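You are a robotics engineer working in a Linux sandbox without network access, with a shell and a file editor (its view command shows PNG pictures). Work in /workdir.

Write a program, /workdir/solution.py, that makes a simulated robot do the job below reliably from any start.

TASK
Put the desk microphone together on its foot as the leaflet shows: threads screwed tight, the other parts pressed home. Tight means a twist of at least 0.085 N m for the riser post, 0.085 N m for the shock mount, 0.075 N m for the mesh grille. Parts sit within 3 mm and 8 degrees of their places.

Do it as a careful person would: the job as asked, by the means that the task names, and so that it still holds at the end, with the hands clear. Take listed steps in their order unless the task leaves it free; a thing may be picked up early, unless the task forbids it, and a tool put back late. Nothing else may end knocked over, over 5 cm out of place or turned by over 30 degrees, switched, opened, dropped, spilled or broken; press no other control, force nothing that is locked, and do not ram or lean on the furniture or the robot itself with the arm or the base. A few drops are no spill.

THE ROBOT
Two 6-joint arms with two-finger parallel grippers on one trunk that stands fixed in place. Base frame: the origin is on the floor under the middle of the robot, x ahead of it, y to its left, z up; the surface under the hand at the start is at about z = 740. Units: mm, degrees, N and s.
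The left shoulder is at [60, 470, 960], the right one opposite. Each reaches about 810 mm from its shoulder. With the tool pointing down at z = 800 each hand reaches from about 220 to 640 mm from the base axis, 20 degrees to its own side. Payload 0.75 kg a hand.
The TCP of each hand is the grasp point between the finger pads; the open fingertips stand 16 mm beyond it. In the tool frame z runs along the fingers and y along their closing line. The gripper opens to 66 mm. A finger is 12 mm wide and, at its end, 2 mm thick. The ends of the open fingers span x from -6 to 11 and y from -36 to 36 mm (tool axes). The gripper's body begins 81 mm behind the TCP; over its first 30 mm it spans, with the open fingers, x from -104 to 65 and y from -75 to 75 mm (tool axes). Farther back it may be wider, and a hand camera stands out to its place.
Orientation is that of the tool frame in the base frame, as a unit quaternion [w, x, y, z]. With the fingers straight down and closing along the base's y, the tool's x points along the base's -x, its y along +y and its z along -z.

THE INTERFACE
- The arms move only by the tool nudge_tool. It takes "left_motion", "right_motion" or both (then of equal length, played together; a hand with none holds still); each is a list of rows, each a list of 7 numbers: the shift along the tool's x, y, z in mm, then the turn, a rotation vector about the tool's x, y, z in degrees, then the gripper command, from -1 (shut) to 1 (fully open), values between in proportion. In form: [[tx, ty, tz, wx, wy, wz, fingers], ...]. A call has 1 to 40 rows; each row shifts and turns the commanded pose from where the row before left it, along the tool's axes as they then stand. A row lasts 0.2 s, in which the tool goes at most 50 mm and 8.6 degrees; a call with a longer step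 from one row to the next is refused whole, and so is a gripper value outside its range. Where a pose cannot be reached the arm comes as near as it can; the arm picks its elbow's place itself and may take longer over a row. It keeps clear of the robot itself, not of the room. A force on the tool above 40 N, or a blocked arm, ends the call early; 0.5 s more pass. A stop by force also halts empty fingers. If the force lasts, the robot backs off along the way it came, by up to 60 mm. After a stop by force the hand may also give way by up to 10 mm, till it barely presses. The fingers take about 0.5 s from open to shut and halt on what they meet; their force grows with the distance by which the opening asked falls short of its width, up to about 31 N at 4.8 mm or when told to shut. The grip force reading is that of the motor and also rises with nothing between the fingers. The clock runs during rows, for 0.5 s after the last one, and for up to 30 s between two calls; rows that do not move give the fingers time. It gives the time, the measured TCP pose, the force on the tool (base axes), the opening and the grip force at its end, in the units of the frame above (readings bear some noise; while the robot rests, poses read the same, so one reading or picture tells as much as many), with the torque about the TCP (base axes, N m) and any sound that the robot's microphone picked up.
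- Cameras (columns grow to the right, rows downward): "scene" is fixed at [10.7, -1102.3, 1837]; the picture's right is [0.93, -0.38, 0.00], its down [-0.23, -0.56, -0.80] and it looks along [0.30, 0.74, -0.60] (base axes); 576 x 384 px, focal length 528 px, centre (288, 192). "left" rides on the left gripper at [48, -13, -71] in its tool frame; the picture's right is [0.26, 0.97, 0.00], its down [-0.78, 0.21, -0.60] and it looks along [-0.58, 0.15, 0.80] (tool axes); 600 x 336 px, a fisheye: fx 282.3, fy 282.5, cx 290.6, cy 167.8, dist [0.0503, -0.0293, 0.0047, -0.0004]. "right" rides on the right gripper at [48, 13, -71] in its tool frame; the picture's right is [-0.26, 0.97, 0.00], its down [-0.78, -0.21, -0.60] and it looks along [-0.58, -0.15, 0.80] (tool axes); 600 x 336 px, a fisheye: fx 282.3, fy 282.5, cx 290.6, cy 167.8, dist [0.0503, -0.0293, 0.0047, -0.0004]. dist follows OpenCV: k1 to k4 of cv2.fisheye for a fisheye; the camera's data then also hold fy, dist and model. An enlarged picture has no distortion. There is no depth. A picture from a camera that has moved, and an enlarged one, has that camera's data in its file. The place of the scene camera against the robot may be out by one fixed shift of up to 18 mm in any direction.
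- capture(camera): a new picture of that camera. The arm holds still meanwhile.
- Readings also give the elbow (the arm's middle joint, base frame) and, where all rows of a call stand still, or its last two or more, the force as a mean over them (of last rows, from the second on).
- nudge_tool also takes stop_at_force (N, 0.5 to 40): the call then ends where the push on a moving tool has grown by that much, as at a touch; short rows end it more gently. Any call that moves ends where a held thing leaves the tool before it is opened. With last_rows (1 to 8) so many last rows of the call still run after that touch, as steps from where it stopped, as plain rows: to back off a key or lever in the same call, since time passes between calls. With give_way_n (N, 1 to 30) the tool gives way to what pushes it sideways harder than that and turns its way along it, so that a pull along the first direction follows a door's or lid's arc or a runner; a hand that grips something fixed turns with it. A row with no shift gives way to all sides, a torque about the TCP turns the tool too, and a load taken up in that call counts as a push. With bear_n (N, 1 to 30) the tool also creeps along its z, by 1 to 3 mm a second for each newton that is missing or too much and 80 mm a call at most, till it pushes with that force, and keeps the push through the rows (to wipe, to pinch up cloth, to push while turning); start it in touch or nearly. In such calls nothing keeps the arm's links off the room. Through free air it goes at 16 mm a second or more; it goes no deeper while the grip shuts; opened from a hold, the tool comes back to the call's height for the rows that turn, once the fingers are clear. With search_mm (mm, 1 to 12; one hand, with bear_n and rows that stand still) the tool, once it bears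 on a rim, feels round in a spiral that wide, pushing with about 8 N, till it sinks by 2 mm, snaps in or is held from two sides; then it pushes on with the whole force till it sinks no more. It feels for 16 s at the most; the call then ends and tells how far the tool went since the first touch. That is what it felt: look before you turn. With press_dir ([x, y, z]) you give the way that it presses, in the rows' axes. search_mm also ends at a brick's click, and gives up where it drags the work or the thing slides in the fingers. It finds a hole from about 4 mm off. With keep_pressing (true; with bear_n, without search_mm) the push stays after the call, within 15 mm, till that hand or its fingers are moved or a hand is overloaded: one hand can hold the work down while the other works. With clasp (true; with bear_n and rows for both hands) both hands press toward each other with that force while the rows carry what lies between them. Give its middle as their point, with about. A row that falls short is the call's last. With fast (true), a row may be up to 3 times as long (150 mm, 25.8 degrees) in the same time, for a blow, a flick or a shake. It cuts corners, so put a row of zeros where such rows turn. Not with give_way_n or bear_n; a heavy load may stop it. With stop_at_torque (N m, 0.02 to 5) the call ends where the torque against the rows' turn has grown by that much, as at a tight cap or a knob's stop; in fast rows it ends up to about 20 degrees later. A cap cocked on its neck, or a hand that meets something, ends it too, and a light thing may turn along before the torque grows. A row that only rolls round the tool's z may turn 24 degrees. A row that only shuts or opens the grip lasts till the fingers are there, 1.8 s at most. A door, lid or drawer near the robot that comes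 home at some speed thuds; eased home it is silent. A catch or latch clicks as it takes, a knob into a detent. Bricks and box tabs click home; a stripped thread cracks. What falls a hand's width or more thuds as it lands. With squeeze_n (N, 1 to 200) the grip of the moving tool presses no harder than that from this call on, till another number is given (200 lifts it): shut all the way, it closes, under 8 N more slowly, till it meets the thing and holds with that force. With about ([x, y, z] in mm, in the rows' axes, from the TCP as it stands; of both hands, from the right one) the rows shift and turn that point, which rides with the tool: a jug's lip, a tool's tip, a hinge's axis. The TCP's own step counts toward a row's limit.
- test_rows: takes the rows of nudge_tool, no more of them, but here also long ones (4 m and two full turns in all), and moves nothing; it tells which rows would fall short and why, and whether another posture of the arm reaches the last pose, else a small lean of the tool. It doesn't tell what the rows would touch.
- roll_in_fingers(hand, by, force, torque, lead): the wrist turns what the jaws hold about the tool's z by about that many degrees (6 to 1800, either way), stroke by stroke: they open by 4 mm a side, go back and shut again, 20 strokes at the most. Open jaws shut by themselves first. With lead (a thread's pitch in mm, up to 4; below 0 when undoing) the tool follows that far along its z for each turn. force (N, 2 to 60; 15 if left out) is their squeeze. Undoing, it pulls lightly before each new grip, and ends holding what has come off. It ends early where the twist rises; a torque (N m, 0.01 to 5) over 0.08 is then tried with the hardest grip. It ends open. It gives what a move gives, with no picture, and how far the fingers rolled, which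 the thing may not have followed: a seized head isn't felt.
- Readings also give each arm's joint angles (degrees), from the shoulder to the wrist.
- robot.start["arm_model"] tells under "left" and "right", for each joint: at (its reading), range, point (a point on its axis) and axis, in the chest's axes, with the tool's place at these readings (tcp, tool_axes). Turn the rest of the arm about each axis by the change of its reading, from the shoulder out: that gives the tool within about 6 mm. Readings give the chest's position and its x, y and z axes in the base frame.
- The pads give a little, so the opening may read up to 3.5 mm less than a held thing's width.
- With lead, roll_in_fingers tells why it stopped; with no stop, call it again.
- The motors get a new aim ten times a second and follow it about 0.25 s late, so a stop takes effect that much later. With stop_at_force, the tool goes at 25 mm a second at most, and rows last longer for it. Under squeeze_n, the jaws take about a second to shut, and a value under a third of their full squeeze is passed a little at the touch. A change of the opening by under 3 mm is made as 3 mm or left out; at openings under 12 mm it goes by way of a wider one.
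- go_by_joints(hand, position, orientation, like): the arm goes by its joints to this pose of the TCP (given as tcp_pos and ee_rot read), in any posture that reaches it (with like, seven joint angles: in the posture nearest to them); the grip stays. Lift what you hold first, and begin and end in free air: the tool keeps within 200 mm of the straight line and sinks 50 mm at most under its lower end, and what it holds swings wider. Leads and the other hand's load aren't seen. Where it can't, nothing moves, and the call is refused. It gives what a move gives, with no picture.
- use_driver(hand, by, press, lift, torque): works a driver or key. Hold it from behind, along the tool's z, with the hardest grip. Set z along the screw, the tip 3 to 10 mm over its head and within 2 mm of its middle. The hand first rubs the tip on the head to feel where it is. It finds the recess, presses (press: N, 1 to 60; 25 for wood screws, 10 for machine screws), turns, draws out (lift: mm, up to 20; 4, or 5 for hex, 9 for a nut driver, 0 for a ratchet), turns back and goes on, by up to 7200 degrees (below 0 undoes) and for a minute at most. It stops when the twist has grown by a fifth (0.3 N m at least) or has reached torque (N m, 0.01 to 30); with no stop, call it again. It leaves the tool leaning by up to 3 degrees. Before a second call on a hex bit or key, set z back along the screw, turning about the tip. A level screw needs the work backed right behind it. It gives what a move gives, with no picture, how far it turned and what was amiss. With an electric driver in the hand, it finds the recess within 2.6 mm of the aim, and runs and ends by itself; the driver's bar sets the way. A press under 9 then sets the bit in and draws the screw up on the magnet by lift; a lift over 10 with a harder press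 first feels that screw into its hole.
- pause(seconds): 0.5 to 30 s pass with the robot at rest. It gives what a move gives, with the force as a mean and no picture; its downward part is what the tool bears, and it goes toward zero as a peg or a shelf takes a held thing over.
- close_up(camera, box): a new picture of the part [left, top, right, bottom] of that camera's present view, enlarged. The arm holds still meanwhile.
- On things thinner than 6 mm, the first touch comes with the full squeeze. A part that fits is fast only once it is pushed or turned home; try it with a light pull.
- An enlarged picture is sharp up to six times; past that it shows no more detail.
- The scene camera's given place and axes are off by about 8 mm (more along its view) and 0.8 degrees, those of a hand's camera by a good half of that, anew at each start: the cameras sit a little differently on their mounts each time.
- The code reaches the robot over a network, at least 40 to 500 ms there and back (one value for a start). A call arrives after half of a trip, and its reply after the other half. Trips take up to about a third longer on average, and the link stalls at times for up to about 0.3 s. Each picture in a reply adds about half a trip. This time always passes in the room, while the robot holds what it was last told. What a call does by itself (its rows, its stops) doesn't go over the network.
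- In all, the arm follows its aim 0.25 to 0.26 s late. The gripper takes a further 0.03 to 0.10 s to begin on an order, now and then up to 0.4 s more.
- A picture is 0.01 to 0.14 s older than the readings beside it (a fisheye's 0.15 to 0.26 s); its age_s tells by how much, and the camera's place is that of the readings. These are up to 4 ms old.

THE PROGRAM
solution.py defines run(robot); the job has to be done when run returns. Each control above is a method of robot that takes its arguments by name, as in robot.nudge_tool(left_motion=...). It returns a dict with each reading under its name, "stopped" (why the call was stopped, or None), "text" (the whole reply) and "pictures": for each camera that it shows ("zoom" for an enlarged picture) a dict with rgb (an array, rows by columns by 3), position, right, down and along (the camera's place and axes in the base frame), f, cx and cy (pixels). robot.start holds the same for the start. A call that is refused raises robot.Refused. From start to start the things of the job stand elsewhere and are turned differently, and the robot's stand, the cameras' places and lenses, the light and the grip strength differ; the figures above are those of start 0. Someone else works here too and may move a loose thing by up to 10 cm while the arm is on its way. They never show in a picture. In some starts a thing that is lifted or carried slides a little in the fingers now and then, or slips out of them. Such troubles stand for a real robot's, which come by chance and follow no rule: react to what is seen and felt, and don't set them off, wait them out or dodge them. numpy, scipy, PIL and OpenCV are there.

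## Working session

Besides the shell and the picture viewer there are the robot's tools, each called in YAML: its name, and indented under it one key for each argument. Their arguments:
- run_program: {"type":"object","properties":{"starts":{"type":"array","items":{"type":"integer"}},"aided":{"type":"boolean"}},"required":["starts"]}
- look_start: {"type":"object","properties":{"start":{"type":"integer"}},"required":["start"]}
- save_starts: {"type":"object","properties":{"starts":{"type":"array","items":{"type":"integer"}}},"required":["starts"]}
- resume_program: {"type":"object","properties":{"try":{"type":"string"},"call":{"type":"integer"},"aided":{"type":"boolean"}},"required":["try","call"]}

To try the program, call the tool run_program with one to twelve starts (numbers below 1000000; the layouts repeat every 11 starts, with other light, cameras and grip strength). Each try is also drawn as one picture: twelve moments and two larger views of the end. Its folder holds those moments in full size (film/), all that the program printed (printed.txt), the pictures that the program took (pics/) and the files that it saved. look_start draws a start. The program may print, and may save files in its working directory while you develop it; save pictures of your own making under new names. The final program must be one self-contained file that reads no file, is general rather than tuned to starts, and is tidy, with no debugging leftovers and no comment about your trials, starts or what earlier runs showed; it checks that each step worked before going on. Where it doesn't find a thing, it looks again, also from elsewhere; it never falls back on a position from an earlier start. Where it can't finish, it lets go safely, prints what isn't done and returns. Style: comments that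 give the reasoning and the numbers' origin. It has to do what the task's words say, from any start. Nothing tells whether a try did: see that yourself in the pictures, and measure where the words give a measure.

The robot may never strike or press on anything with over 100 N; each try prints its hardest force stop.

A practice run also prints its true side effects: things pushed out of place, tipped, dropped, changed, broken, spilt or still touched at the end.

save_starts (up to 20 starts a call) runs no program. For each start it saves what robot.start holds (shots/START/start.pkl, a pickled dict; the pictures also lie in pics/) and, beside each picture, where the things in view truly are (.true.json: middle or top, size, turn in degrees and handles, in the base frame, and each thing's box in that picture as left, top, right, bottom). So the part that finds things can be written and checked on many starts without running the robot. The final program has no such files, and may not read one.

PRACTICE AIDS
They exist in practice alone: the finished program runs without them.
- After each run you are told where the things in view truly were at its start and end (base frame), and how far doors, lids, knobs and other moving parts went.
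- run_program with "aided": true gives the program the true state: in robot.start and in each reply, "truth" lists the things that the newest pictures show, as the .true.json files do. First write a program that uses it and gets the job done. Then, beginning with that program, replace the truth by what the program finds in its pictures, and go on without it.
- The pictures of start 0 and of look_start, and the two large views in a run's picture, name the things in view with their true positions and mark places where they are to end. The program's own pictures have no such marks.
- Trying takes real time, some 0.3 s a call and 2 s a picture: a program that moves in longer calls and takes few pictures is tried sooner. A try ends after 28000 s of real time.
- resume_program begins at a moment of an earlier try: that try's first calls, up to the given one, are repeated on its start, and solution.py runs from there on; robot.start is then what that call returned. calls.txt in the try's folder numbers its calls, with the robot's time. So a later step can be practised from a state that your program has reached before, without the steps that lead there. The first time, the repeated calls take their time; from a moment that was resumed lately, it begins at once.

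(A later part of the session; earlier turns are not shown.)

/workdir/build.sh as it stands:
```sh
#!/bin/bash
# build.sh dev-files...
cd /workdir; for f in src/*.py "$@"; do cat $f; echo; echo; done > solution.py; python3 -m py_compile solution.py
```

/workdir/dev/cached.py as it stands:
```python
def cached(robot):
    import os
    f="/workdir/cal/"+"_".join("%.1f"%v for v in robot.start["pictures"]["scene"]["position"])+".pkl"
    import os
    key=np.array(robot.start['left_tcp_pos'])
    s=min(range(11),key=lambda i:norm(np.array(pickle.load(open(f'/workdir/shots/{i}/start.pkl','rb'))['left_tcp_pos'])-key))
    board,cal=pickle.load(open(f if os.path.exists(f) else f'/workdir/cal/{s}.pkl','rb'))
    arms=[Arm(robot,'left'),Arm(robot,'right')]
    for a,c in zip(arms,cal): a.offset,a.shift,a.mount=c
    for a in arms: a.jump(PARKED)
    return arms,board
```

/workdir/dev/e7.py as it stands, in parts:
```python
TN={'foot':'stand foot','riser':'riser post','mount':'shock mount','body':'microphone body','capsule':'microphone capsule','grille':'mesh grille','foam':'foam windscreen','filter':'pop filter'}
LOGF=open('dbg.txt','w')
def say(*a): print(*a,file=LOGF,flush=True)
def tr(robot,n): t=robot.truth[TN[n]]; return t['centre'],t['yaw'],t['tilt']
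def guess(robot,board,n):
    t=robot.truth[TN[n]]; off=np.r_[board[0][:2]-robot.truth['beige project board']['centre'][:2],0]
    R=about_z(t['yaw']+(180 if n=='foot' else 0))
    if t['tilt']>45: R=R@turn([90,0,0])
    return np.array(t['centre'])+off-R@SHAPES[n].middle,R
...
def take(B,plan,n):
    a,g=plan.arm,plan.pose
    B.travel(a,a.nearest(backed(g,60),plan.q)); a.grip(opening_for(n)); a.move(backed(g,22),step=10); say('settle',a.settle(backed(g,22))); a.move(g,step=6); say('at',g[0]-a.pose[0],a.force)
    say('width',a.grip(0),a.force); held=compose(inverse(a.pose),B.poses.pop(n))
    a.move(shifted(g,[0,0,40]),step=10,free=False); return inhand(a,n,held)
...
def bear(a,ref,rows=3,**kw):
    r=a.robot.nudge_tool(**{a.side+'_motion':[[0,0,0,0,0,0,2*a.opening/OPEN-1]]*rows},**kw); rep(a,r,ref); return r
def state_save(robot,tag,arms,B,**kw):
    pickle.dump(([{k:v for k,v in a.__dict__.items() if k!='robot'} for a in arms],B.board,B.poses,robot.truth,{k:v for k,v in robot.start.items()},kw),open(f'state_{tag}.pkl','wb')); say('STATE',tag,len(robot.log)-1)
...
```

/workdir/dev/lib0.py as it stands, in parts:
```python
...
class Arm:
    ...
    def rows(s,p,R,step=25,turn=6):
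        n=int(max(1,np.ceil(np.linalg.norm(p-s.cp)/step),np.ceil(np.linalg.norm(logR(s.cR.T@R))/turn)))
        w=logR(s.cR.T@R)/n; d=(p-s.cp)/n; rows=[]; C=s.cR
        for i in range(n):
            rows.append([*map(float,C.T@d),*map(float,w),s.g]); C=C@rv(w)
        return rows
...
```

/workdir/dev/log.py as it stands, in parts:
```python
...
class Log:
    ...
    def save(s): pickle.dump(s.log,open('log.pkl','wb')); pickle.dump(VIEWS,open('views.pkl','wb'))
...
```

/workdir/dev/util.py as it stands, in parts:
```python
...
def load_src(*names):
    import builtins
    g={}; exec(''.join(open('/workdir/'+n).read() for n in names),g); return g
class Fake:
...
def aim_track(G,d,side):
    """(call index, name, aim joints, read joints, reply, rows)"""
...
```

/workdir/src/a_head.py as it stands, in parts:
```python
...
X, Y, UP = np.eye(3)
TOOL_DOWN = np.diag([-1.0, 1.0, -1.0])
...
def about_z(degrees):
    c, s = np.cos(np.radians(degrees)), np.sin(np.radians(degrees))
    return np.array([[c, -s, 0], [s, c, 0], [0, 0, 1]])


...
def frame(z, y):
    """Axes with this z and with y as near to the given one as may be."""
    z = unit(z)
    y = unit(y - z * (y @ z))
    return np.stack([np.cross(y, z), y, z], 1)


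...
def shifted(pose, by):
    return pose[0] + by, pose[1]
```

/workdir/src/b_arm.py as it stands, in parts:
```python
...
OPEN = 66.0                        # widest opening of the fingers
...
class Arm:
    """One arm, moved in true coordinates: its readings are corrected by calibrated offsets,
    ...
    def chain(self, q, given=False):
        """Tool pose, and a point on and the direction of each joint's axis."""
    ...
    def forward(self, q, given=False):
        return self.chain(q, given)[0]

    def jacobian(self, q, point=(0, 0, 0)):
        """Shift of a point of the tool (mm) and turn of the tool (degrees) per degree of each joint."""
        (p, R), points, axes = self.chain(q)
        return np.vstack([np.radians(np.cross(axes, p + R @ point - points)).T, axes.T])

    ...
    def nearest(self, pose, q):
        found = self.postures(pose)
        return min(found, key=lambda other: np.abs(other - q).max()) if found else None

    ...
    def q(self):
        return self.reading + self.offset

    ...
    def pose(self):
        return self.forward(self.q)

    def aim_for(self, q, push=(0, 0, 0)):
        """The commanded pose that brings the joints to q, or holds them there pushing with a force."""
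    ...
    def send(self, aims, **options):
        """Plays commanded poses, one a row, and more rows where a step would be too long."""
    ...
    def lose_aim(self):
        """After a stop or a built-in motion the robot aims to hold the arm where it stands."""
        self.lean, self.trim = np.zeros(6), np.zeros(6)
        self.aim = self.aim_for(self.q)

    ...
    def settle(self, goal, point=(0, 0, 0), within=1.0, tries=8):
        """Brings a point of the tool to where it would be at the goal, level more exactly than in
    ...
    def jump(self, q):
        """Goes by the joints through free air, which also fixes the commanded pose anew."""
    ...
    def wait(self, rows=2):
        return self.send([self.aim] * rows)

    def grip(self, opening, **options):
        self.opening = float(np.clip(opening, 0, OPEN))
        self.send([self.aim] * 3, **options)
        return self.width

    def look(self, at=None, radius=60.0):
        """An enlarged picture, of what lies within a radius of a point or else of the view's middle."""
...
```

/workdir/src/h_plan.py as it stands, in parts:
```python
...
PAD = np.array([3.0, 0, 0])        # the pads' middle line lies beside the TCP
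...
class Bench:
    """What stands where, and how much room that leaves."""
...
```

```bash
cd /workdir && cat runs/016*/dbg.txt
```

```text
[-0.44 -0.18 16.74]
  > ["left joints allow a turn about the tool's z of: [170.0, -170.0]"] None pos [-0.16 -0.65  8.5 ] F [ 1.1  -0.91  2.58] w 19.0
time_s: 117.1
left_tcp_pos: [423.3, 110.1, 801.4]
left_ee_rot: [0.024, 0.402, 0.915, 0.009]
left_force: [0.6, -0.7, 2.8]
left_mean force: [1.1, -0.91, 2.58]
left_ft_torque: [0.17, 0.2, 0.02]
left_gripper_width: 19.0
left_finger_force: 33.4
left_joint angles: [45.5, 41.1, 0.0, 78.1, -2.3, 58.7, -0.8]
left_elbow: [230.0, 297.0, 1147.0]
right_tcp_pos: [322.2, -515.8, 1068.2]
right_ee_rot: [0.048, 0.099, 0.994, 0.011]
right_force: [0.7, -0.5, 0.6]
right_mean force: [0.39, -0.02, 0.16]
right_ft_torque: [-0.01, -0.01, -0.02]
right_gripper_width: 66.0
right_finger_force: 0.1
right_joint angles: [-11.2, -21.1, 0.0, 110.0, 1.8, 85.7, 0.0]
right_elbow: [9.0, -460.0, 1260.9]
left joints allow a turn about the tool's z of: [170.0, -170.0]
chest position: [0.0, -0.0, 959.9]
chest axes: [[1.0, 0.0, 0.0], [0.0, 1.0, 0.0], [0.0, 0.0, 1.0]]
  > ["left joints allow a turn about the tool's z of: [170.0, -170.0]", 'the left tool went since the first touch: [-0.1, 0.7, -1.3]'] None pos [ 0.58 -1.09  5.34] F [-0.48 -3.11 10.53] w 19.0
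4, 0.011]
right_force: [-0.7, -0.4, 0.2]
right_mean force: [0.33, 0.02, -0.03]
right_ft_torque: [0.01, -0.01, 0.0]
right_gripper_width: 66.0
right_finger_force: 0.0
right_joint angles: [-11.2, -21.1, 0.0, 110.0, 1.8, 85.7, 0.0]
right_elbow: [9.0, -460.0, 1260.9]
left joints allow a turn about the tool's z of: [170.0, -170.0]
the left tool went since the first touch: [-0.1, 0.7, -1.3]
chest position: [-0.1, -0.1, 959.9]
chest axes: [[1.0, 0.0, 0.0001], [0.0, 1.0, 0.0001], [-0.0001, -0.0001, 1.0]]
  > ['stopped: the force on the tool changed by as much as was asked; the commanded pose is now the measured one', 'fingers rolled: 201.0', 'strokes: 5'] the force on the tool changed by as much as was asked; the commanded pose is now the measured one pos [-7.03  5.82  4.47] F [ 0.7  0.7 -2. ] w 66.0
15, -0.16, -0.01]
left_gripper_width: 66.0
left_finger_force: 0.0
left_joint angles: [45.7, 41.9, 0.0, 77.5, -3.0, 60.7, -96.3]
left_elbow: [231.2, 295.0, 1144.0]
right_tcp_pos: [322.1, -515.8, 1068.5]
right_ee_rot: [0.048, 0.098, 0.994, 0.011]
right_force: [0.3, 0.7, -0.1]
right_ft_torque: [0.03, -0.02, -0.02]
right_gripper_width: 66.0
right_finger_force: 0.1
right_joint angles: [-11.2, -21.1, 0.0, 110.0, 1.8, 85.7, -0.1]
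right_elbow: [8.1, -460.0, 1261.1]
chest position: [0.0, -0.0, 959.9]
chest axes: [[1.0, 0.0, 0.0], [0.0, 1.0, 0.0], [0.0, 0.0, 1.0]]
stopped: the force on the tool changed by as much as was asked; the commanded pose is now the measured one
fingers rolled: 201.0
strokes: 5 210.8
([425.0, 119.0, 796.0], -50.0, 0)
  > ['stopped: the force on the tool changed by as much as was asked; the commanded pose is now the measured one', 'fingers rolled: 230.0', 'strokes: 4'] the force on the tool changed by as much as was asked; the commanded pose is now the measured one pos [-7.4  10.09  0.24] F [-0.2  1.1 -2.5] w 66.0
0.22, -0.13, 0.01]
left_gripper_width: 66.0
left_finger_force: 0.0
left_joint angles: [45.6, 42.8, 0.0, 76.6, -3.6, 61.9, -117.5]
left_elbow: [233.0, 292.9, 1140.0]
right_tcp_pos: [322.1, -515.8, 1068.5]
right_ee_rot: [0.048, 0.098, 0.994, 0.011]
right_force: [-0.1, 0.0, -0.4]
right_ft_torque: [0.0, -0.03, 0.0]
right_gripper_width: 66.0
right_finger_force: 0.0
right_joint angles: [-11.2, -21.1, 0.0, 110.0, 1.8, 85.7, -0.1]
right_elbow: [8.1, -460.0, 1261.1]
chest position: [0.0, -0.0, 959.9]
chest axes: [[1.0, 0.0, 0.0], [0.0, 1.0, 0.0], [0.0, 0.0, 1.0]]
stopped: the force on the tool changed by as much as was asked; the commanded pose is now the measured one
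fingers rolled: 230.0
strokes: 4 272.0
([422.0, 122.0, 795.0], 80.0, 0)
  > ['fingers rolled: 210.0', 'strokes: 3', 'stopped: the grip shut on nothing'] the grip shut on nothing pos [ -6.91   6.48 -11.52] F [ 3.14 -4.03  3.16] w 21.9
, 3.16]
left_ft_torque: [0.06, -0.11, -0.02]
left_gripper_width: 21.9
left_finger_force: 15.5
left_joint angles: [46.2, 45.0, 0.0, 75.1, -4.5, 62.2, -78.5]
left_elbow: [236.0, 287.0, 1130.2]
right_tcp_pos: [322.1, -515.8, 1068.5]
right_ee_rot: [0.048, 0.098, 0.994, 0.011]
right_force: [-0.1, 0.3, 0.2]
right_mean force: [0.03, 0.18, -0.1]
right_ft_torque: [-0.02, 0.01, -0.03]
right_gripper_width: 66.0
right_finger_force: 0.1
right_joint angles: [-11.2, -21.1, 0.0, 110.0, 1.8, 85.7, -0.1]
right_elbow: [8.1, -460.0, 1261.1]
chest position: [-0.1, -0.0, 959.9]
chest axes: [[1.0, 0.0, 0.0001], [0.0, 1.0, 0.0], [-0.0001, 0.0, 1.0]]
fingers rolled: 210.0
strokes: 3
stopped: the grip shut on nothing 349.4
([421.0, 124.0, 794.0], -129.0, 0)
{'name': 'riser post', 'centre': [421.0, 124.0, 794.0], 'size': [20.0, 20.0, 52.0], 'yaw': -129.0, 'tilt': 0, 'foot_top_z': [768.0, 820.0]}
```

```bash
cd /workdir && cat > dev/e8.py <<'E'
def roll(a,deg,**kw):
    n=int(np.ceil(abs(deg)/23.5)); f=2*a.opening/OPEN-1
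    r=a.take(a.robot.nudge_tool(**{a.side+'_motion':[[0,0,0,0,0,deg/n,f]]*n},**kw))
    if r['stopped']: a.lose_aim()
    else: a.aim=a.aim[0],a.aim[1]@about_z(deg)
    return r
def extra(r): return [l for l in r['text'].split('\n') if not l.startswith(('left_','right_','chest','time','truth','left joints','right joints'))]
def resumed(robot,d,s):
    now=robot.start; robot.start=pickle.load(open(f'/workdir/shots/{s}/start.pkl','rb'))
    board,cal=pickle.load(open(f'/workdir/cal/{s}.pkl','rb'))
    arms=[Arm(robot,'left'),Arm(robot,'right')]
    L=pickle.load(open(f'/workdir/runs/{d}/log.pkl','rb'))
    for a,c in zip(arms,cal): a.offset,a.shift,a.mount=c; a.take(now); a.lose_aim()
    B=Bench(board); robot.truth={t['name']:t for t in L[0][2]['truth']}
    for n in TN: B.poses[n]=guess(robot,board,n)
    return arms,B
E
cat > dev/x.py <<'E'
def run(robot):
    robot=Log(robot)
    try:
        (L,Rt),B=resumed(robot,'015_start3',3); L.opening=0
        del B.poses['riser']
        B.poses['foot']=(np.array([420.84,119.17,747.19]),B.poses['foot'][1]); seat=B.poses['foot'][0]+16*UP
        held=(np.array([-2.07,-0.63,29.79]),TOOL_DOWN); ref=(seat,held[0])
        r=bear(L,ref,3,bear_n=4)
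        r=bear(L,ref,3,bear_n=8,search_mm=4); L.lose_aim()
        st=lambda tag,r: say(tag,'t',r['time_s'],'q6 %.1f'%L.q[5],L.pose[0]-seat,'F',L.force,'Tz %.3f'%(L.torque@L.pose[1][:,2]),'w',L.width,tr(robot,'riser'),tr(robot,'foot')[:2],extra(r))
        L.grip(30); st('open',L.wait(1))
        g=(seat+36*UP,frame(-UP,L.pose[1][:,1])); say(L.settle(g)); st('centred',L.wait(1))
        for k in range(7):
            st('back',roll(L,L.sign*(-160*L.sign-L.q[5])))
            say(L.settle((L.pose[0]*UP+seat*[1,1,0],frame(-UP,L.pose[1][:,1]))))
            L.grip(0,squeeze_n=15); L.wait(3)
            L.lean[:]=0; st('push',L.send([L.aim_for(L.q,-8*UP)]))
            for j in range(5):
                r=roll(L,64,stop_at_torque=0.15); st('  roll',r)
                if r['stopped']: break
            if r['stopped']: break
            L.grip(30)
        for j in range(12):
            r=roll(L,3); st('  more',r)
        L.look(seat+20*UP,40)
    except Exception: traceback.print_exc(file=LOGF)
    finally: robot.save()
E
./build.sh dev/log.py dev/cached.py dev/e7.py dev/e8.py dev/x.py
```

```text
(no output)
```

resume_program:
  try: "015_start3"
  call: 86
  aided: true

```text
start 3: the program ran to its end; ended at 253 s after 91 calls; force stops 0; side effects: guest riser is still touched; picture: runs/017_start3/film.png
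truly, at the start (base frame, mm): stand foot middle [426.0, 118.0, 764.0], turned -172.0 degrees; riser post middle [512.0, 345.0, 758.0], turned -1.0 degrees; shock mount middle [397.0, 320.0, 767.0], turned 151.0 degrees; microphone body middle [619.0, 302.0, 767.0], turned 151.0 degrees; microphone capsule middle [503.0, 244.0, 763.0], turned 85.0 degrees; mesh grille middle [334.0, 19.0, 760.0], turned -156.0 degrees; foam windscreen middle [505.0, -43.0, 778.0], turned 19.0 degrees; pop filter middle [591.0, 7.0, 765.0], turned -1.0 degrees; beige project board middle [515.0, 126.0, 750.0], turned -91.0 degrees
truly, at the end (base frame, mm): stand foot middle [435.0, 111.0, 764.0], turned 178.0 degrees; riser post middle [435.0, 111.0, 792.0], turned 120.0 degrees; shock mount middle [397.0, 320.0, 767.0], turned 151.0 degrees; microphone body middle [617.0, 300.0, 767.0], turned -126.0 degrees; microphone capsule middle [503.0, 244.0, 763.0], turned 85.0 degrees; mesh grille middle [334.0, 19.0, 760.0], turned -156.0 degrees; foam windscreen middle [505.0, -43.0, 778.0], turned 19.0 degrees; pop filter middle [591.0, 7.0, 765.0], turned -1.0 degrees; beige project board middle [515.0, 126.0, 750.0], turned -91.0 degrees; microphone leaflet middle [792.0, 208.0, 873.0], turned -85.0 degrees
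```

```bash
cd /workdir && cat runs/017*/dbg.txt | cut -c1-230
```

```text
  > ["left joints allow a turn about the tool's z of: [170.0, -170.0]"] None pos [-0.16 -0.65  8.5 ] F [ 1.1  -0.91  2.58] w 19.0
  > ["left joints allow a turn about the tool's z of: [170.0, -170.0]", 'the left tool went since the first touch: [-0.1, 0.6, -1.2]'] None pos [ 0.45 -1.16  5.43] F [-0.09 -3.18 10.52] w 19.0
open t 136.7 q6 -0.7 [-4.98  6.29 30.86] F [ 1.07 -0.31  1.92] Tz 0.008 w 29.9 ([426.0, 118.0, 797.0], 127.0, 0) ([426.0, 118.0, 764.0], -172.0) []
[-0.3  -0.08  1.56]
centred t 142.3 q6 -1.2 [ 0.61 -0.4  35.21] F [-1.6   1.02 -5.39] Tz -0.020 w 29.9 ([426.0, 118.0, 797.0], 127.0, 0) ([426.0, 118.0, 764.0], -172.0) []
back t 144.3 q6 159.5 [ 1.54 -0.9  37.25] F [ 4.2 -3.3 -3.7] Tz -0.050 w 29.9 ([426.0, 118.0, 797.0], 127.0, 0) ([426.0, 118.0, 764.0], -172.0) []
[0.01 0.01 1.04]
push t 155.0 q6 159.0 [ 0.21  0.35 36.03] F [ 3.8 -5.1  4.8] Tz -0.051 w 19.4 ([426.0, 118.0, 797.0], 127.0, 0) ([426.0, 118.0, 764.0], -172.0) []
  roll t 156.2 q6 96.3 [-0.31  0.37 35.83] F [ 1.  -1.   2.6] Tz -0.050 w 19.4 ([426.0, 118.0, 796.0], 64.0, 0) ([426.0, 118.0, 764.0], -172.0) []
  roll t 157.4 q6 31.9 [-0.41  0.75 35.65] F [ 0. -2.  1.] Tz -0.040 w 19.4 ([426.0, 118.0, 796.0], 0.0, 0) ([426.0, 118.0, 764.0], -172.0) []
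  roll t 159.0 q6 -32.1 [-0.1   1.16 35.42] F [ 0.4  0.4 -0.1] Tz -0.040 w 19.4 ([426.0, 118.0, 796.0], -64.0, 0) ([426.0, 118.0, 764.0], -172.0) []
  roll t 160.2 q6 -95.7 [ 0.11  1.05 35.31] F [ 4.  -3.3 -1.1] Tz -0.090 w 19.4 ([426.0, 118.0, 796.0], -128.0, 0) ([426.0, 118.0, 764.0], -172.0) []
  roll t 161.4 q6 -159.9 [ 0.21  0.58 34.99] F [ 2.9 -2.3  0.2] Tz -0.010 w 19.4 ([426.0, 118.0, 795.0], 168.0, 0) ([426.0, 118.0, 764.0], -172.0) []
back t 166.2 q6 159.0 [-0.41  1.68 34.62] F [ 0.6 -0.4  1.2] Tz -0.030 w 30.3 ([426.0, 118.0, 795.0], 168.0, 0) ([426.0, 118.0, 764.0], -172.0) []
[ 0.27 -0.29 -0.18]
push t 172.2 q6 159.6 [ 0.14  0.23 34.87] F [-2.6  3.1  1.9] Tz 0.009 w 19.4 ([426.0, 118.0, 795.0], 168.0, 0) ([426.0, 118.0, 764.0], -172.0) []
  roll t 173.4 q6 96.4 [-0.47  0.22 34.58] F [-0.4  0.7  3.8] Tz -0.041 w 19.4 ([426.0, 118.0, 795.0], 105.0, 0) ([426.0, 118.0, 764.0], -172.0) []
  roll t 174.6 q6 32.5 [-0.67  0.81 34.3 ] F [-2.4  2.8  2.4] Tz -0.012 w 19.4 ([426.0, 118.0, 795.0], 41.0, 0) ([426.0, 118.0, 764.0], -172.0) []
  roll t 175.8 q6 -31.6 [-0.37  1.23 34.19] F [ 0.9  0.2 -1.2] Tz 0.002 w 19.4 ([426.0, 118.0, 795.0], -23.0, 0) ([426.0, 118.0, 764.0], -172.0) []
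  roll t 177.0 q6 -95.4 [ 0.32  1.17 33.86] F [ 0.8 -0.5 -1.9] Tz 0.002 w 19.4 ([426.0, 118.0, 794.0], -87.0, 0) ([426.0, 118.0, 764.0], -172.0) []
  roll t 178.2 q6 -159.3 [ 0.26  0.38 33.55] F [ 4.5 -3.9  1.1] Tz -0.068 w 19.4 ([426.0, 118.0, 794.0], -150.0, 0) ([426.0, 118.0, 764.0], -172.0) []
back t 183.3 q6 159.5 [-0.17  1.17 33.48] F [-1.7  0.1  0.2] Tz 0.020 w 30.3 ([426.0, 118.0, 794.0], -151.0, 0) ([426.0, 118.0, 764.0], -172.0) []
[-0.64  0.39 -1.41]
push t 188.3 q6 159.7 [ 0.53 -0.6  35.01] F [ 1.  -1.5  3.1] Tz -0.040 w 19.4 ([426.0, 118.0, 794.0], -150.0, 0) ([426.0, 118.0, 764.0], -172.0) []
  roll t 189.9 q6 96.8 [-0.8  -0.52 34.95] F [-4.   3.5  3.3] Tz -0.060 w 19.4 ([426.0, 118.0, 794.0], 147.0, 0) ([426.0, 118.0, 764.0], -172.0) []
  roll t 191.1 q6 32.6 [-1.51  0.93 34.61] F [-5.1  5.5  1.9] Tz -0.020 w 19.4 ([426.0, 118.0, 793.0], 83.0, 0) ([426.0, 118.0, 764.0], -172.0) []
  roll t 192.5 q6 -31.3 [-0.34  2.05 34.4 ] F [-3.8  4.3  0.4] Tz -0.021 w 19.4 ([426.0, 118.0, 793.0], 19.0, 0) ([426.0, 118.0, 764.0], -172.0) []
  roll t 193.7 q6 -95.0 [ 0.95  1.79 34.64] F [-1.9  3.9  0.3] Tz -0.129 w 19.4 ([426.0, 118.0, 793.0], -44.0, 0) ([426.0, 118.0, 764.0], -172.0) []
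  roll t 194.9 q6 -159.2 [ 1.34  0.13 34.27] F [-1.7  2.  -0.3] Tz 0.039 w 19.4 ([426.0, 118.0, 793.0], -109.0, 0) ([426.0, 118.0, 764.0], -172.0) []
back t 199.7 q6 159.2 [ 0.52  0.5  33.71] F [ 1.8 -2.4  0. ] Tz -0.010 w 30.3 ([426.0, 118.0, 793.0], -109.0, 0) ([426.0, 118.0, 764.0], -172.0) []
[-0.52 -0.5   0.  ]
push t 203.5 q6 160.0 [ 0.22  0.38 33.62] F [ 3.9 -1.6  3.6] Tz -0.049 w 19.4 ([426.0, 118.0, 793.0], -109.0, 0) ([426.0, 118.0, 764.0], -172.0) []
  roll t 204.7 q6 97.1 [-0.08  0.32 33.32] F [ 3.5 -4.   2. ] Tz -0.079 w 19.4 ([426.0, 118.0, 792.0], -172.0, 0) ([426.0, 118.0, 764.0], -172.0) []
  roll t 205.9 q6 33.5 [-0.38  0.39 33.14] F [ 4.7 -4.6  2.8] Tz -0.159 w 19.4 ([426.0, 118.0, 792.0], 130.0, 0) ([426.0, 118.0, 764.0], -172.0) []
  roll t 207.2 q6 -30.4 [-0.06  0.22 33.01] F [ 3.4 -2.5  0.7] Tz -0.179 w 19.6 ([426.0, 118.0, 792.0], 130.0, 0) ([426.0, 118.0, 764.0], -172.0) []
  roll t 208.4 q6 -94.3 [ 1.29  1.7  33.22] F [ 3.4 -3.4  1.5] Tz -0.078 w 19.6 ([426.0, 118.0, 792.0], 129.0, 0) ([426.0, 118.0, 764.0], -172.0) []
  roll t 209.7 q6 -158.2 [ 0.51  0.31 33.41] F [ 1.6 -2.6  0.5] Tz -0.180 w 19.6 ([426.0, 118.0, 792.0], 129.0, 0) ([426.0, 118.0, 764.0], -173.0) []
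back t 214.4 q6 158.9 [ 0.31  0.92 32.61] F [ 3.6 -3.2  0.9] Tz -0.039 w 30.4 ([426.0, 118.0, 792.0], 129.0, 0) ([426.0, 118.0, 764.0], -173.0) []
[-0.31 -0.92  0.  ]
push t 218.3 q6 159.8 [-0.49  0.72 32.52] F [ 3.9 -2.3  4.4] Tz -0.038 w 19.2 ([426.0, 118.0, 792.0], 129.0, 0) ([426.0, 118.0, 764.0], -173.0) []
  roll t 219.9 q6 97.0 [-0.86  0.53 32.33] F [ 5.4 -5.9  5.2] Tz -0.138 w 19.4 ([426.0, 118.0, 792.0], 129.0, 0) ([426.0, 118.0, 764.0], -173.0) []
  roll t 221.1 q6 33.5 [-0.88  0.98 32.37] F [-0.9 -0.1  1.5] Tz -0.159 w 19.6 ([426.0, 118.0, 792.0], 129.0, 0) ([426.0, 118.0, 764.0], -173.0) []
  roll t 222.3 q6 -30.6 [-0.72  1.22 32.46] F [-1.9  2.2  0.2] Tz -0.160 w 19.6 ([426.0, 118.0, 792.0], 129.0, 0) ([426.0, 118.0, 764.0], -173.0) []
  roll t 223.4 q6 -94.6 [ 0.4   1.65 32.21] F [ 0.   0.  -0.1] Tz -0.109 w 19.6 ([425.0, 118.0, 792.0], 129.0, 0) ([425.0, 118.0, 764.0], -173.0) []
  roll t 224.7 q6 -158.5 [-0.56  0.78 32.04] F [-0.1 -2.2  2. ] Tz -0.140 w 19.6 ([425.0, 118.0, 792.0], 129.0, 0) ([425.0, 118.0, 764.0], -173.0) []
back t 229.5 q6 159.1 [-0.9   1.2  31.64] F [-1.6  1.5  1. ] Tz -0.011 w 30.4 ([425.0, 118.0, 792.0], 129.0, 0) ([425.0, 118.0, 764.0], -173.0) []
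[ 0.24  0.5  -0.42]
push t 235.8 q6 158.9 [-0.05 -0.49 32.05] F [-2.   1.3  1.2] Tz -0.049 w 19.2 ([425.0, 118.0, 792.0], 129.0, 0) ([425.0, 118.0, 764.0], -173.0) []
  roll t 237.9 q6 95.4 [-3.96 -2.89 31.81] F [ 0.1 -3.7  5.8] Tz -0.119 w 18.4 ([425.0, 118.0, 792.0], 129.0, 0) ([425.0, 118.0, 764.0], -173.0) []
  roll t 239.6 q6 31.6 [-5.42  1.73 30.39] F [-10.2   8.6   7.3] Tz -0.233 w 13.9 ([432.0, 116.0, 792.0], 125.0, 0) ([432.0, 116.0, 764.0], -177.0) []
  roll t 241.3 q6 -33.1 [ 7.95 14.15 30.3 ] F [-2.2 12.7  3.5] Tz 0.007 w 5.4 ([438.0, 112.0, 792.0], 120.0, 0) ([438.0, 112.0, 764.0], 178.0) []
  roll t 243.0 q6 -80.8 [14.6  16.84 32.26] F [-7.5  7.7 -0.3] Tz 0.011 w 0.0 ([436.0, 111.0, 792.0], 120.0, 0) ([436.0, 111.0, 764.0], 178.0) ['stopped in row 3 (left hand): the held thing left the tool; the commanded pose is now
  more t 243.8 q6 -83.2 [15.83 16.12 32.28] F [-1.3  2.5  0. ] Tz -0.075 w 0.0 ([436.0, 111.0, 792.0], 120.0, 0) ([436.0, 111.0, 764.0], 178.0) []
  more t 244.6 q6 -86.4 [16.22 16.52 32.38] F [-0.5  0.7 -1. ] Tz -0.020 w 0.0 ([436.0, 111.0, 792.0], 120.0, 0) ([436.0, 111.0, 764.0], 178.0) []
  more t 245.4 q6 -89.2 [16.6  16.92 32.38] F [ 3.6 -2.5 -0.1] Tz -0.083 w 0.0 ([436.0, 111.0, 792.0], 120.0, 0) ([436.0, 111.0, 764.0], 178.0) []
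  more t 246.4 q6 -92.2 [17.1  17.33 32.37] F [ 3.8 -1.8  0.1] Tz -0.041 w 0.0 ([436.0, 111.0, 792.0], 120.0, 0) ([436.0, 111.0, 764.0], 178.0) []
  more t 247.2 q6 -95.2 [17.38 17.71 32.18] F [ 2.4 -0.1  0.7] Tz -0.095 w 0.0 ([436.0, 111.0, 792.0], 120.0, 0) ([436.0, 111.0, 764.0], 178.0) []
  more t 248.0 q6 -98.3 [17.7  18.02 32.27] F [ 6.1 -1.2  0.9] Tz -0.131 w 0.0 ([436.0, 111.0, 792.0], 120.0, 0) ([436.0, 111.0, 764.0], 178.0) []
  more t 248.8 q6 -100.7 [18.2  18.03 32.44] F [ 5.4 -2.4  0.4] Tz -0.161 w 0.0 ([436.0, 111.0, 792.0], 120.0, 0) ([436.0, 111.0, 764.0], 178.0) []
  more t 249.6 q6 -104.1 [19.09 18.75 32.33] F [ 0.8  3.5 -1. ] Tz -0.047 w 0.0 ([436.0, 111.0, 792.0], 120.0, 0) ([436.0, 111.0, 764.0], 178.0) []
  more t 250.4 q6 -107.2 [19.66 18.98 32.45] F [-1.6  5.   0. ] Tz -0.090 w 0.0 ([436.0, 111.0, 792.0], 120.0, 0) ([436.0, 111.0, 764.0], 178.0) []
  more t 251.2 q6 -109.9 [19.93 19.39 32.55] F [ 5.3 -0.6  0.9] Tz -0.161 w 0.0 ([435.0, 111.0, 792.0], 120.0, 0) ([436.0, 111.0, 764.0], 178.0) []
  more t 252.0 q6 -112.9 [19.84 20.   32.96] F [ 1.   2.8 -0.6] Tz -0.167 w 0.0 ([435.0, 111.0, 792.0], 120.0, 0) ([435.0, 111.0, 764.0], 178.0) []
  more t 252.8 q6 -116.2 [20.05 19.85 33.03] F [ 6.5 -2.8  2.1] Tz -0.150 w 0.0 ([435.0, 111.0, 792.0], 120.0, 0) ([435.0, 111.0, 764.0], 178.0) []
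```

```bash
cd /workdir && cat > /tmp/reg.py <<'E'
import sys; sys.path.insert(0,'dev')
from util import *
np.set_printoptions(suppress=True,precision=3,linewidth=200)
G=load_src('src/a_head.py','src/b_arm.py','src/c_board.py')
def lev(a,q):
    (p,R),points,axes=a.chain(q,True)
    sh,el,wr=points[1:4]; UP=G['UP']
    places=np.array([0.3*sh+0.7*el,0.65*el+0.35*wr,0.13*el+0.87*wr,wr+R@[-12,0,73]])
    f=G['LINK_WEIGHTS'][:,None]*UP
    return np.array([axes[j]@np.cross(places[first:]-points[j],f[first:]).sum(0)/1000 for j,first in enumerate((0,0,1,2,3,3))]),p,points,axes
for d in ['runs/015_start3','runs/013_start14','runs/013_start12','runs/013_start20','runs/008_start9']:
  for side in ('left','right'):
    T=aim_track(G,d,side); a=G['Arm'](Fake(d),side); rows=[]
    for i,n,aim,q,rep,nr in T:
        if aim is None or rep['stopped']: continue
        g,p,points,axes=lev(a,q)
        F=np.array(rep.get(side+'_mean force',rep[side+'_force'])); M=np.array(rep[side+'_ft_torque'])
        w=np.array([axes[j]@(np.cross(p-points[j],F)/1000+M) for j in range(6)])
        rows.append((aim-q,g,w))
    if len(rows)<15: continue
    D,g,w=(np.array(c) for c in zip(*rows)); print(d,side,len(D))
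    for j in range(6):
        A=np.stack([g[:,j],-w[:,j],np.ones(len(D))],1); c=np.linalg.lstsq(A,D[:,j],rcond=None)[0]
        print('  j',j+1,c,'sd',np.std(D[:,j]).round(3),'res',np.std(D[:,j]-A@c).round(3),'wsd',w[:,j].std().round(3))
E
python3 /tmp/reg.py
```

```text
runs/015_start3 left 74
  j 1 [0.    0.074 0.032] sd 0.162 res 0.158 wsd 0.499
  j 2 [-0.081  0.507 -1.369] sd 1.043 res 0.808 wsd 1.299
  j 3 [ 0.016  0.163 -0.212] sd 0.39 res 0.157 wsd 2.198
  j 4 [ 0.848  0.085 -0.049] sd 0.401 res 0.387 wsd 0.264
  j 5 [ 0.706 -0.075 -0.047] sd 0.31 res 0.252 wsd 1.251
  j 6 [-1.759 -1.118  0.079] sd 0.427 res 0.423 wsd 0.036
runs/013_start14 left 31
  j 1 [ 0.     0.184 -0.052] sd 0.226 res 0.191 wsd 0.662
  j 2 [ 0.04  -1.017 -1.168] sd 0.906 res 0.817 wsd 0.432
  j 3 [ 0.051  0.186 -0.078] sd 0.551 res 0.131 wsd 2.866
  j 4 [1.92  0.014 0.061] sd 0.364 res 0.202 wsd 0.241
  j 5 [ 1.178 -0.123 -0.094] sd 0.408 res 0.287 wsd 1.598
  j 6 [-0.485  3.071 -0.023] sd 0.361 res 0.336 wsd 0.04
runs/013_start14 right 31
  j 1 [ 0.     0.037 -0.039] sd 0.166 res 0.162 wsd 0.987
  j 2 [ 0.215 -0.772  0.092] sd 1.065 res 0.868 wsd 1.031
  j 3 [ 0.017  0.137 -0.211] sd 0.519 res 0.225 wsd 3.415
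  j 4 [1.274 0.474 0.024] sd 0.335 res 0.207 wsd 0.239
  j 5 [ 1.886 -0.039  0.195] sd 0.348 res 0.282 wsd 2.428
  j 6 [-0.06   1.163  0.008] sd 0.266 res 0.261 wsd 0.042
runs/013_start12 left 31
  j 1 [ 0.     0.098 -0.006] sd 0.162 res 0.149 wsd 0.644
  j 2 [-0.021 -0.441 -1.429] sd 0.883 res 0.843 wsd 0.512
  j 3 [0.13  0.176 0.201] sd 0.483 res 0.164 wsd 2.555
  j 4 [1.37  0.082 0.066] sd 0.317 res 0.214 wsd 0.186
  j 5 [ 1.575 -0.055  0.08 ] sd 0.353 res 0.269 wsd 1.726
  j 6 [-0.445 -1.416 -0.038] sd 0.24 res 0.235 wsd 0.037
runs/013_start12 right 32
  j 1 [0.    0.081 0.001] sd 0.175 res 0.156 wsd 0.985
  j 2 [ 0.115 -0.563 -0.568] sd 1.134 res 1.105 wsd 0.674
  j 3 [0.272 0.13  0.846] sd 0.44 res 0.155 wsd 3.057
  j 4 [1.114 0.294 0.12 ] sd 0.309 res 0.188 wsd 0.2
  j 5 [ 1.325 -0.017  0.084] sd 0.337 res 0.308 wsd 2.183
  j 6 [-1.128  1.834  0.031] sd 0.301 res 0.283 wsd 0.046
runs/013_start20 left 32
  j 1 [0.    0.117 0.01 ] sd 0.24 res 0.218 wsd 0.862
  j 2 [ 0.083 -0.923 -1.246] sd 1.067 res 0.922 wsd 0.744
  j 3 [-0.308  0.158 -1.632] sd 0.549 res 0.27 wsd 3.136
  j 4 [ 1.426  0.424 -0.01 ] sd 0.364 res 0.238 wsd 0.178
  j 5 [ 1.159 -0.081  0.13 ] sd 0.338 res 0.236 wsd 2.278
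  j 6 [ 6.099  3.559 -0.035] sd 0.304 res 0.257 wsd 0.031
runs/013_start20 right 31
  j 1 [0.    0.125 0.048] sd 0.251 res 0.232 wsd 0.763
  j 2 [ 0.083 -0.948 -0.978] sd 0.863 res 0.709 wsd 0.612
  j 3 [0.408 0.155 1.327] sd 0.509 res 0.168 wsd 2.95
  j 4 [ 1.607 -0.452  0.022] sd 0.338 res 0.183 wsd 0.227
  j 5 [ 0.374 -0.083 -0.096] sd 0.356 res 0.312 wsd 1.818
  j 6 [-1.96   1.073  0.032] sd 0.303 res 0.296 wsd 0.031
runs/008_start9 left 64
  j 1 [0.    0.019 0.058] sd 0.162 res 0.161 wsd 1.074
  j 2 [-0.11  -0.288 -2.853] sd 1.188 res 1.122 wsd 1.079
  j 3 [0.191 0.125 0.344] sd 0.479 res 0.295 wsd 2.883
  j 4 [ 1.043 -0.128 -0.002] sd 0.395 res 0.311 wsd 0.163
  j 5 [ 0.795 -0.03   0.141] sd 0.341 res 0.29 wsd 2.633
  j 6 [-2.446  4.156  0.037] sd 0.395 res 0.367 wsd 0.033
runs/008_start9 right 89
  j 1 [0.    0.009 0.025] sd 0.17 res 0.169 wsd 1.111
  j 2 [-0.098 -0.29  -2.588] sd 0.998 res 0.928 wsd 1.135
  j 3 [0.154 0.135 0.246] sd 0.487 res 0.268 wsd 2.783
  j 4 [ 0.917 -0.01   0.087] sd 0.51 res 0.453 wsd 0.247
  j 5 [ 0.171 -0.027  0.04 ] sd 0.316 res 0.306 wsd 2.373
  j 6 [ 3.931  5.132 -0.061] sd 0.51 res 0.468 wsd 0.031
```

```bash
cd /workdir && cat > dev/x.py <<'E'
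def run(robot):
    robot=Log(robot)
    try:
        (L,Rt),B=resumed(robot,'015_start3',3); L.opening=0
        del B.poses['riser']
        B.poses['foot']=(np.array([420.84,119.17,747.19]),B.poses['foot'][1]); seat=B.poses['foot'][0]+16*UP
        held=(np.array([-2.07,-0.63,29.79]),TOOL_DOWN); ref=(seat,held[0])
        def st(tag,r):
            aq=L.nearest(L.aim,L.q); g=L.offset; L.offset=0*g; sh=L.shift; L.shift=0*sh; aq=L.nearest(L.aim,L.reading); Rr=L.forward(L.reading)[1]; L.offset=g; L.shift=sh
            say(tag,'q6 %.1f lag %.2f'%(L.q[5],L.reading[5]-aq[5]),L.pose[0]-seat,'F',L.force,'Tz %.3f'%(L.torque@Rr[:,2]),'w',L.width,*tr(robot,'riser')[:2],*tr(robot,'foot')[:2],extra(r)[:1])
        r=bear(L,ref,3,bear_n=4); st('bear',r); st('pause',L.take(robot.pause(seconds=1)))
        r=bear(L,ref,3,bear_n=8,search_mm=4); st('search',r); st('pause',L.take(robot.pause(seconds=1)))
        L.jump(L.q); st('jump',L.wait(2))
        L.grip(30); st('open',L.wait(1))
        g=(seat+33*UP,frame(-UP,L.pose[1][:,1])); L.settle(g)
        for k in range(4):
            roll(L,L.sign*(-160*L.sign-L.q[5]))
            L.settle((L.pose[0]*UP+seat*[1,1,0],frame(-UP,L.pose[1][:,1])),[1,0,0])
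            L.grip(0); L.wait(1)
            L.lean[:]=0; st('push',L.send([L.aim_for(L.q,-8*UP)]))
            if k<3: r=roll(L,320,stop_at_torque=0.06); st('  roll',r)
            else:
                for j in range(20):
                    f=-1; r=L.take(robot.nudge_tool(left_motion=[[0,0,0,0,0,4,f]]*3,stop_at_torque=0.08))
                    if r['stopped']: L.lose_aim()
                    else: L.aim=L.aim[0],L.aim[1]@about_z(12)
                    st('  step',r)
            L.grip(30)
        L.look(seat+20*UP,40)
    except Exception: traceback.print_exc(file=LOGF)
    finally: robot.save()
E
./build.sh dev/log.py dev/cached.py dev/e7.py dev/e8.py dev/x.py
```

```text
(no output)
```

resume_program:
  try: "015_start3"
  call: 86
  aided: true

```text
start 3: the program ran to its end; ended at 223 s after 64 calls; force stops 0; side effects: none; picture: runs/018_start3/film.png
truly, at the start (base frame, mm): stand foot middle [426.0, 118.0, 764.0], turned -172.0 degrees; riser post middle [512.0, 345.0, 758.0], turned -1.0 degrees; shock mount middle [397.0, 320.0, 767.0], turned 151.0 degrees; microphone body middle [619.0, 302.0, 767.0], turned 151.0 degrees; microphone capsule middle [503.0, 244.0, 763.0], turned 85.0 degrees; mesh grille middle [334.0, 19.0, 760.0], turned -156.0 degrees; foam windscreen middle [505.0, -43.0, 778.0], turned 19.0 degrees; pop filter middle [591.0, 7.0, 765.0], turned -1.0 degrees; beige project board middle [515.0, 126.0, 750.0], turned -91.0 degrees
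truly, at the end (base frame, mm): stand foot middle [426.0, 118.0, 764.0], turned -173.0 degrees; riser post middle [426.0, 118.0, 792.0], turned 131.0 degrees; shock mount middle [398.0, 320.0, 767.0], turned 151.0 degrees; microphone body middle [618.0, 299.0, 767.0], turned -126.0 degrees; microphone capsule middle [503.0, 244.0, 763.0], turned 85.0 degrees; mesh grille middle [334.0, 19.0, 760.0], turned -156.0 degrees; foam windscreen middle [506.0, -43.0, 778.0], turned 19.0 degrees; pop filter middle [592.0, 6.0, 765.0], turned -1.0 degrees; beige project board middle [516.0, 126.0, 750.0], turned -91.0 degrees; microphone leaflet middle [792.0, 208.0, 873.0], turned -85.0 degrees
```

```bash
cd /workdir && cat runs/018*/dbg.txt | cut -c1-200
```

```text
  > ["left joints allow a turn about the tool's z of: [170.0, -170.0]"] None pos [-0.16 -0.65  8.5 ] F [ 1.1  -0.91  2.58] w 19.0
bear q6 -0.6 lag 0.02 [-0.96  1.   38.31] F [ 1.1  -0.91  2.58] Tz -0.012 w 19.0 [426.0, 118.0, 799.0] 130.0 [426.0, 118.0, 764.0] -172.0 []
pause q6 -0.6 lag 0.02 [-1.06  1.1  37.83] F [ 0.1  -0.36  2.21] Tz -0.023 w 19.0 [426.0, 118.0, 798.0] 130.0 [426.0, 118.0, 764.0] -172.0 []
  > ["left joints allow a turn about the tool's z of: [170.0, -170.0]", 'the left tool went since the first touch: [0.0, 0.6, -1.2]'] None pos [ 0.53 -0.84  5.21] F [-0.3  -3.12 10.51] w 19.0
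search q6 -0.6 lag 0.02 [-1.11  1.57 34.94] F [-0.3  -3.12 10.51] Tz -0.021 w 19.0 [426.0, 118.0, 797.0] 127.0 [426.0, 118.0, 764.0] -172.0 ['the left tool went since the first touch: [0.0, 0.6, -1.2]
pause q6 -0.6 lag 0.05 [-1.21  1.69 35.03] F [ 14.03 -12.97   9.52] Tz -0.013 w 19.0 [426.0, 118.0, 797.0] 127.0 [426.0, 118.0, 764.0] -172.0 []
jump q6 -0.6 lag -0.00 [-1.22  1.79 35.24] F [-3.51  3.53 -3.59] Tz 0.003 w 19.0 [426.0, 118.0, 797.0] 127.0 [426.0, 118.0, 764.0] -172.0 []
open q6 -0.6 lag -0.01 [-0.73  1.42 35.33] F [-2.29  2.25 -1.24] Tz -0.019 w 29.9 [426.0, 118.0, 797.0] 127.0 [426.0, 118.0, 764.0] -172.0 []
push q6 159.5 lag -0.08 [-0.05 -0.07 32.68] F [ 2.1 -1.7  3.5] Tz -0.025 w 18.9 [426.0, 118.0, 797.0] 127.0 [426.0, 118.0, 764.0] -172.0 []
  roll q6 -159.8 lag 0.65 [-0.16  0.57 31.49] F [ 2.1 -2.8  0.4] Tz -0.003 w 18.9 [425.0, 118.0, 795.0] 168.0 [425.0, 118.0, 764.0] -172.0 []
push q6 159.5 lag 0.02 [-0.56  0.67 31.39] F [ 4.6 -4.4  2.7] Tz -0.038 w 19.0 [425.0, 118.0, 795.0] 168.0 [425.0, 118.0, 764.0] -172.0 []
  roll q6 -159.9 lag 0.56 [-0.58  1.14 30.11] F [ 2.2 -2.   0.1] Tz -0.067 w 19.0 [425.0, 119.0, 794.0] -151.0 [425.0, 119.0, 764.0] -172.0 []
push q6 159.1 lag 0.05 [-0.42 -0.32 30.14] F [-1.2  2.2  2.5] Tz 0.066 w 19.0 [425.0, 119.0, 794.0] -150.0 [425.0, 119.0, 764.0] -172.0 []
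  roll q6 -160.4 lag 0.55 [-0.33  1.03 28.87] F [ 1.2 -0.5 -0.5] Tz -0.021 w 19.0 [424.0, 119.0, 793.0] -109.0 [424.0, 119.0, 764.0] -173.0 []
push q6 159.1 lag -0.07 [-0.39 -1.55 27.99] F [-2.3  1.8  3.5] Tz -0.016 w 18.7 [424.0, 119.0, 793.0] -107.0 [424.0, 119.0, 764.0] -173.0 []
  step q6 147.2 lag -0.00 [-0.88 -1.87 28.  ] F [-0.5  0.   4.9] Tz -0.046 w 18.7 [424.0, 119.0, 793.0] -118.0 [424.0, 119.0, 764.0] -173.0 []
  step q6 135.1 lag -0.11 [-1.8  -2.   27.85] F [-4.5  2.2  5.3] Tz 0.031 w 18.7 [424.0, 119.0, 793.0] -130.0 [424.0, 119.0, 764.0] -173.0 []
  step q6 123.6 lag 0.39 [-2.19 -2.16 27.74] F [ 3.1 -5.8  8. ] Tz -0.022 w 18.7 [424.0, 119.0, 793.0] -142.0 [424.0, 119.0, 764.0] -173.0 []
  step q6 111.4 lag 0.24 [-2.7  -1.99 27.67] F [-1.2 -2.2  9.3] Tz -0.097 w 18.7 [424.0, 119.0, 792.0] -154.0 [424.0, 119.0, 764.0] -173.0 []
  step q6 99.3 lag 0.16 [-3.22 -1.61 27.49] F [-1.6 -1.1 10. ] Tz -0.098 w 18.7 [425.0, 119.0, 792.0] -166.0 [425.0, 119.0, 764.0] -173.0 []
  step q6 87.6 lag 0.39 [-3.75 -1.12 27.51] F [-4.6  2.8  9.8] Tz -0.075 w 18.7 [425.0, 119.0, 792.0] -178.0 [425.0, 119.0, 764.0] -173.0 []
  step q6 75.5 lag 0.31 [-4.36 -0.85 27.45] F [-10.1   8.8   4.6] Tz -0.074 w 18.5 [425.0, 119.0, 792.0] 170.0 [425.0, 119.0, 764.0] -173.0 []
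  step q6 63.8 lag 0.58 [-4.56 -0.15 27.57] F [-3.3  0.4  8.3] Tz -0.131 w 18.5 [425.0, 118.0, 792.0] 159.0 [425.0, 118.0, 764.0] -173.0 []
  step q6 51.8 lag 0.60 [-4.58  0.64 27.48] F [-2.   0.4  9.1] Tz -0.126 w 18.5 [425.0, 118.0, 792.0] 147.0 [425.0, 118.0, 764.0] -173.0 []
  step q6 39.9 lag 0.76 [-4.49  1.43 27.26] F [-3.1  2.4 11.5] Tz -0.164 w 18.5 [425.0, 118.0, 792.0] 135.0 [425.0, 118.0, 764.0] -173.0 []
  step q6 29.4 lag -0.00 [-4.83  2.01 27.11] F [-3.4  5.2  2.5] Tz 0.092 w 18.4 [425.0, 118.0, 792.0] 129.0 [425.0, 118.0, 764.0] -173.0 ['stopped in row 3 (left hand): the torque grew by the amount a
  step q6 28.3 lag -0.00 [-5.34  2.07 27.26] F [-4.5  4.1  0.7] Tz 0.143 w 18.2 [425.0, 118.0, 792.0] 129.0 [425.0, 118.0, 764.0] -173.0 ['stopped in row 3 (left hand): the torque grew by the amount a
  step q6 27.2 lag -0.00 [-6.07  2.56 27.48] F [ 2.2 -2.2  4. ] Tz 0.162 w 17.9 [425.0, 118.0, 792.0] 131.0 [425.0, 118.0, 764.0] -173.0 ['stopped in row 3 (left hand): the torque grew by the amount a
  step q6 24.4 lag -0.00 [-6.25  2.83 27.5 ] F [-5.2  4.5 -0.1] Tz 0.210 w 17.9 [426.0, 118.0, 792.0] 131.0 [426.0, 118.0, 764.0] -173.0 ['stopped in row 3 (left hand): the torque grew by the amount a
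  step q6 22.3 lag -0.00 [-6.28  3.11 27.42] F [-4.6  3.7 -0.3] Tz 0.233 w 17.7 [426.0, 118.0, 792.0] 130.0 [426.0, 118.0, 764.0] -173.0 ['stopped in row 3 (left hand): the torque grew by the amount a
  step q6 19.9 lag -0.00 [-6.59  3.51 27.34] F [ 1.9 -2.4  0.9] Tz 0.226 w 17.3 [426.0, 118.0, 792.0] 130.0 [426.0, 118.0, 764.0] -173.0 ['stopped in row 3 (left hand): the torque grew by the amount a
  step q6 17.8 lag -0.00 [-6.8   3.89 27.46] F [ 1.8 -1.8  1.7] Tz 0.146 w 17.0 [426.0, 118.0, 792.0] 131.0 [426.0, 118.0, 764.0] -173.0 ['stopped in row 3 (left hand): the torque grew by the amount a
  step q6 15.7 lag -0.00 [-7.04  4.28 27.58] F [0.1 0.7 0.2] Tz 0.241 w 16.8 [426.0, 118.0, 792.0] 131.0 [426.0, 118.0, 764.0] -173.0 ['stopped in row 3 (left hand): the torque grew by the amount aske
  step q6 13.5 lag -0.00 [-7.44  4.95 27.43] F [-1.4  1.6  2.2] Tz 0.201 w 16.3 [426.0, 118.0, 792.0] 129.0 [426.0, 118.0, 764.0] -173.0 ['stopped in row 3 (left hand): the torque grew by the amount a
  step q6 11.4 lag -0.00 [-7.76  5.76 27.34] F [-0.2 -0.3  7.3] Tz 0.211 w 15.6 [426.0, 118.0, 792.0] 131.0 [426.0, 118.0, 764.0] -173.0 ['stopped in row 3 (left hand): the torque grew by the amount a
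```

```bash
cd /workdir && cat >> dev/e8.py <<'E'
def twist(a,point,deg,push=0,lead=1.6,**kw):
    """turn about the tool-z line through point (tool frame) with j1, j5 feed-forward"""
    q0=a.q; p0,R0=a.pose; c=p0+R0@point; n=int(abs(deg)/8.3)+1; aims=[]; a.lean[:]=0; a.trim[:]=0
    for k in np.arange(0,n+1)/n:
        q=q0+a.sign*deg*k*np.eye(6)[5]; p,R=a.forward(q); miss=c-p-R@point
        J=a.jacobian(q,point); use=[0,3,4]; A=np.vstack([J[:2,use],1.0*J[3:5,use],0.3*np.eye(3)])
        q[use]+=np.linalg.lstsq(A,np.r_[miss[:2],0,0,0,0,0],rcond=None)[0]
        aims.append(shifted(a.aim_for(q,-push*UP),-UP*lead*deg*k/360))
    try: return a.send(aims,**kw)
    except Trouble as e: return a.robot.log[-1][2]
E
cat > dev/x.py <<'E'
def run(robot):
    robot=Log(robot)
    try:
        (L,Rt),B=resumed(robot,'015_start3',3); L.opening=0
        del B.poses['riser']
        B.poses['foot']=(np.array([420.84,119.17,747.19]),B.poses['foot'][1]); seat=B.poses['foot'][0]+16*UP
        held=(np.array([-2.07,-0.63,29.79]),TOOL_DOWN); ref=(seat,held[0]); pt=np.array([3.,0,0])
        def st(tag,r):
            g=L.offset; L.offset=0*g; sh=L.shift; L.shift=0*sh; aq=L.nearest(L.aim,L.reading); Rr=L.forward(L.reading)[1]; L.offset=g; L.shift=sh
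            say(tag,'q6 %.1f lag %.2f'%(L.q[5],L.reading[5]-aq[5]),L.pose[0]+L.pose[1]@pt-seat,'F',L.force,'Tz %.3f'%(L.torque@Rr[:,2]),'w',L.width,*tr(robot,'riser')[:2],*tr(robot,'foot')[:2],[e[:30] for e in extra(r)[:2]])
        r=bear(L,ref,3,bear_n=4); r=bear(L,ref,3,bear_n=8,search_mm=4)
        L.jump(L.q); L.grip(30); axis=seat+33*UP
        for k in range(5):
            roll(L,L.sign*(-140*L.sign-L.q[5])); R=frame(-UP,L.pose[1][:,1])
            L.settle((axis-R@PAD,R),PAD); pt=L.pose[1].T@(axis-L.pose[0])*[1,0,0]
            L.grip(0); st('grip %.1f'%pt[0],L.wait(1))
            r=twist(L,pt,270,5,stop_at_torque=0.12); st('  roll',r); axis=L.pose[0]+L.pose[1]@pt
            if r['stopped']:
                st('  again',twist(L,pt,30,5,stop_at_torque=0.12))
                for j in range(8): st('  more',twist(L,pt,4,5))
                st('  more',twist(L,pt,40,5))
                break
            L.grip(30)
        L.grip(36)
        state_save(robot,'riser',[L,Rt],B)
    except Exception: traceback.print_exc(file=LOGF)
    finally: robot.save()
E
./build.sh dev/log.py dev/cached.py dev/e7.py dev/e8.py dev/x.py
```

```text
(no output)
```

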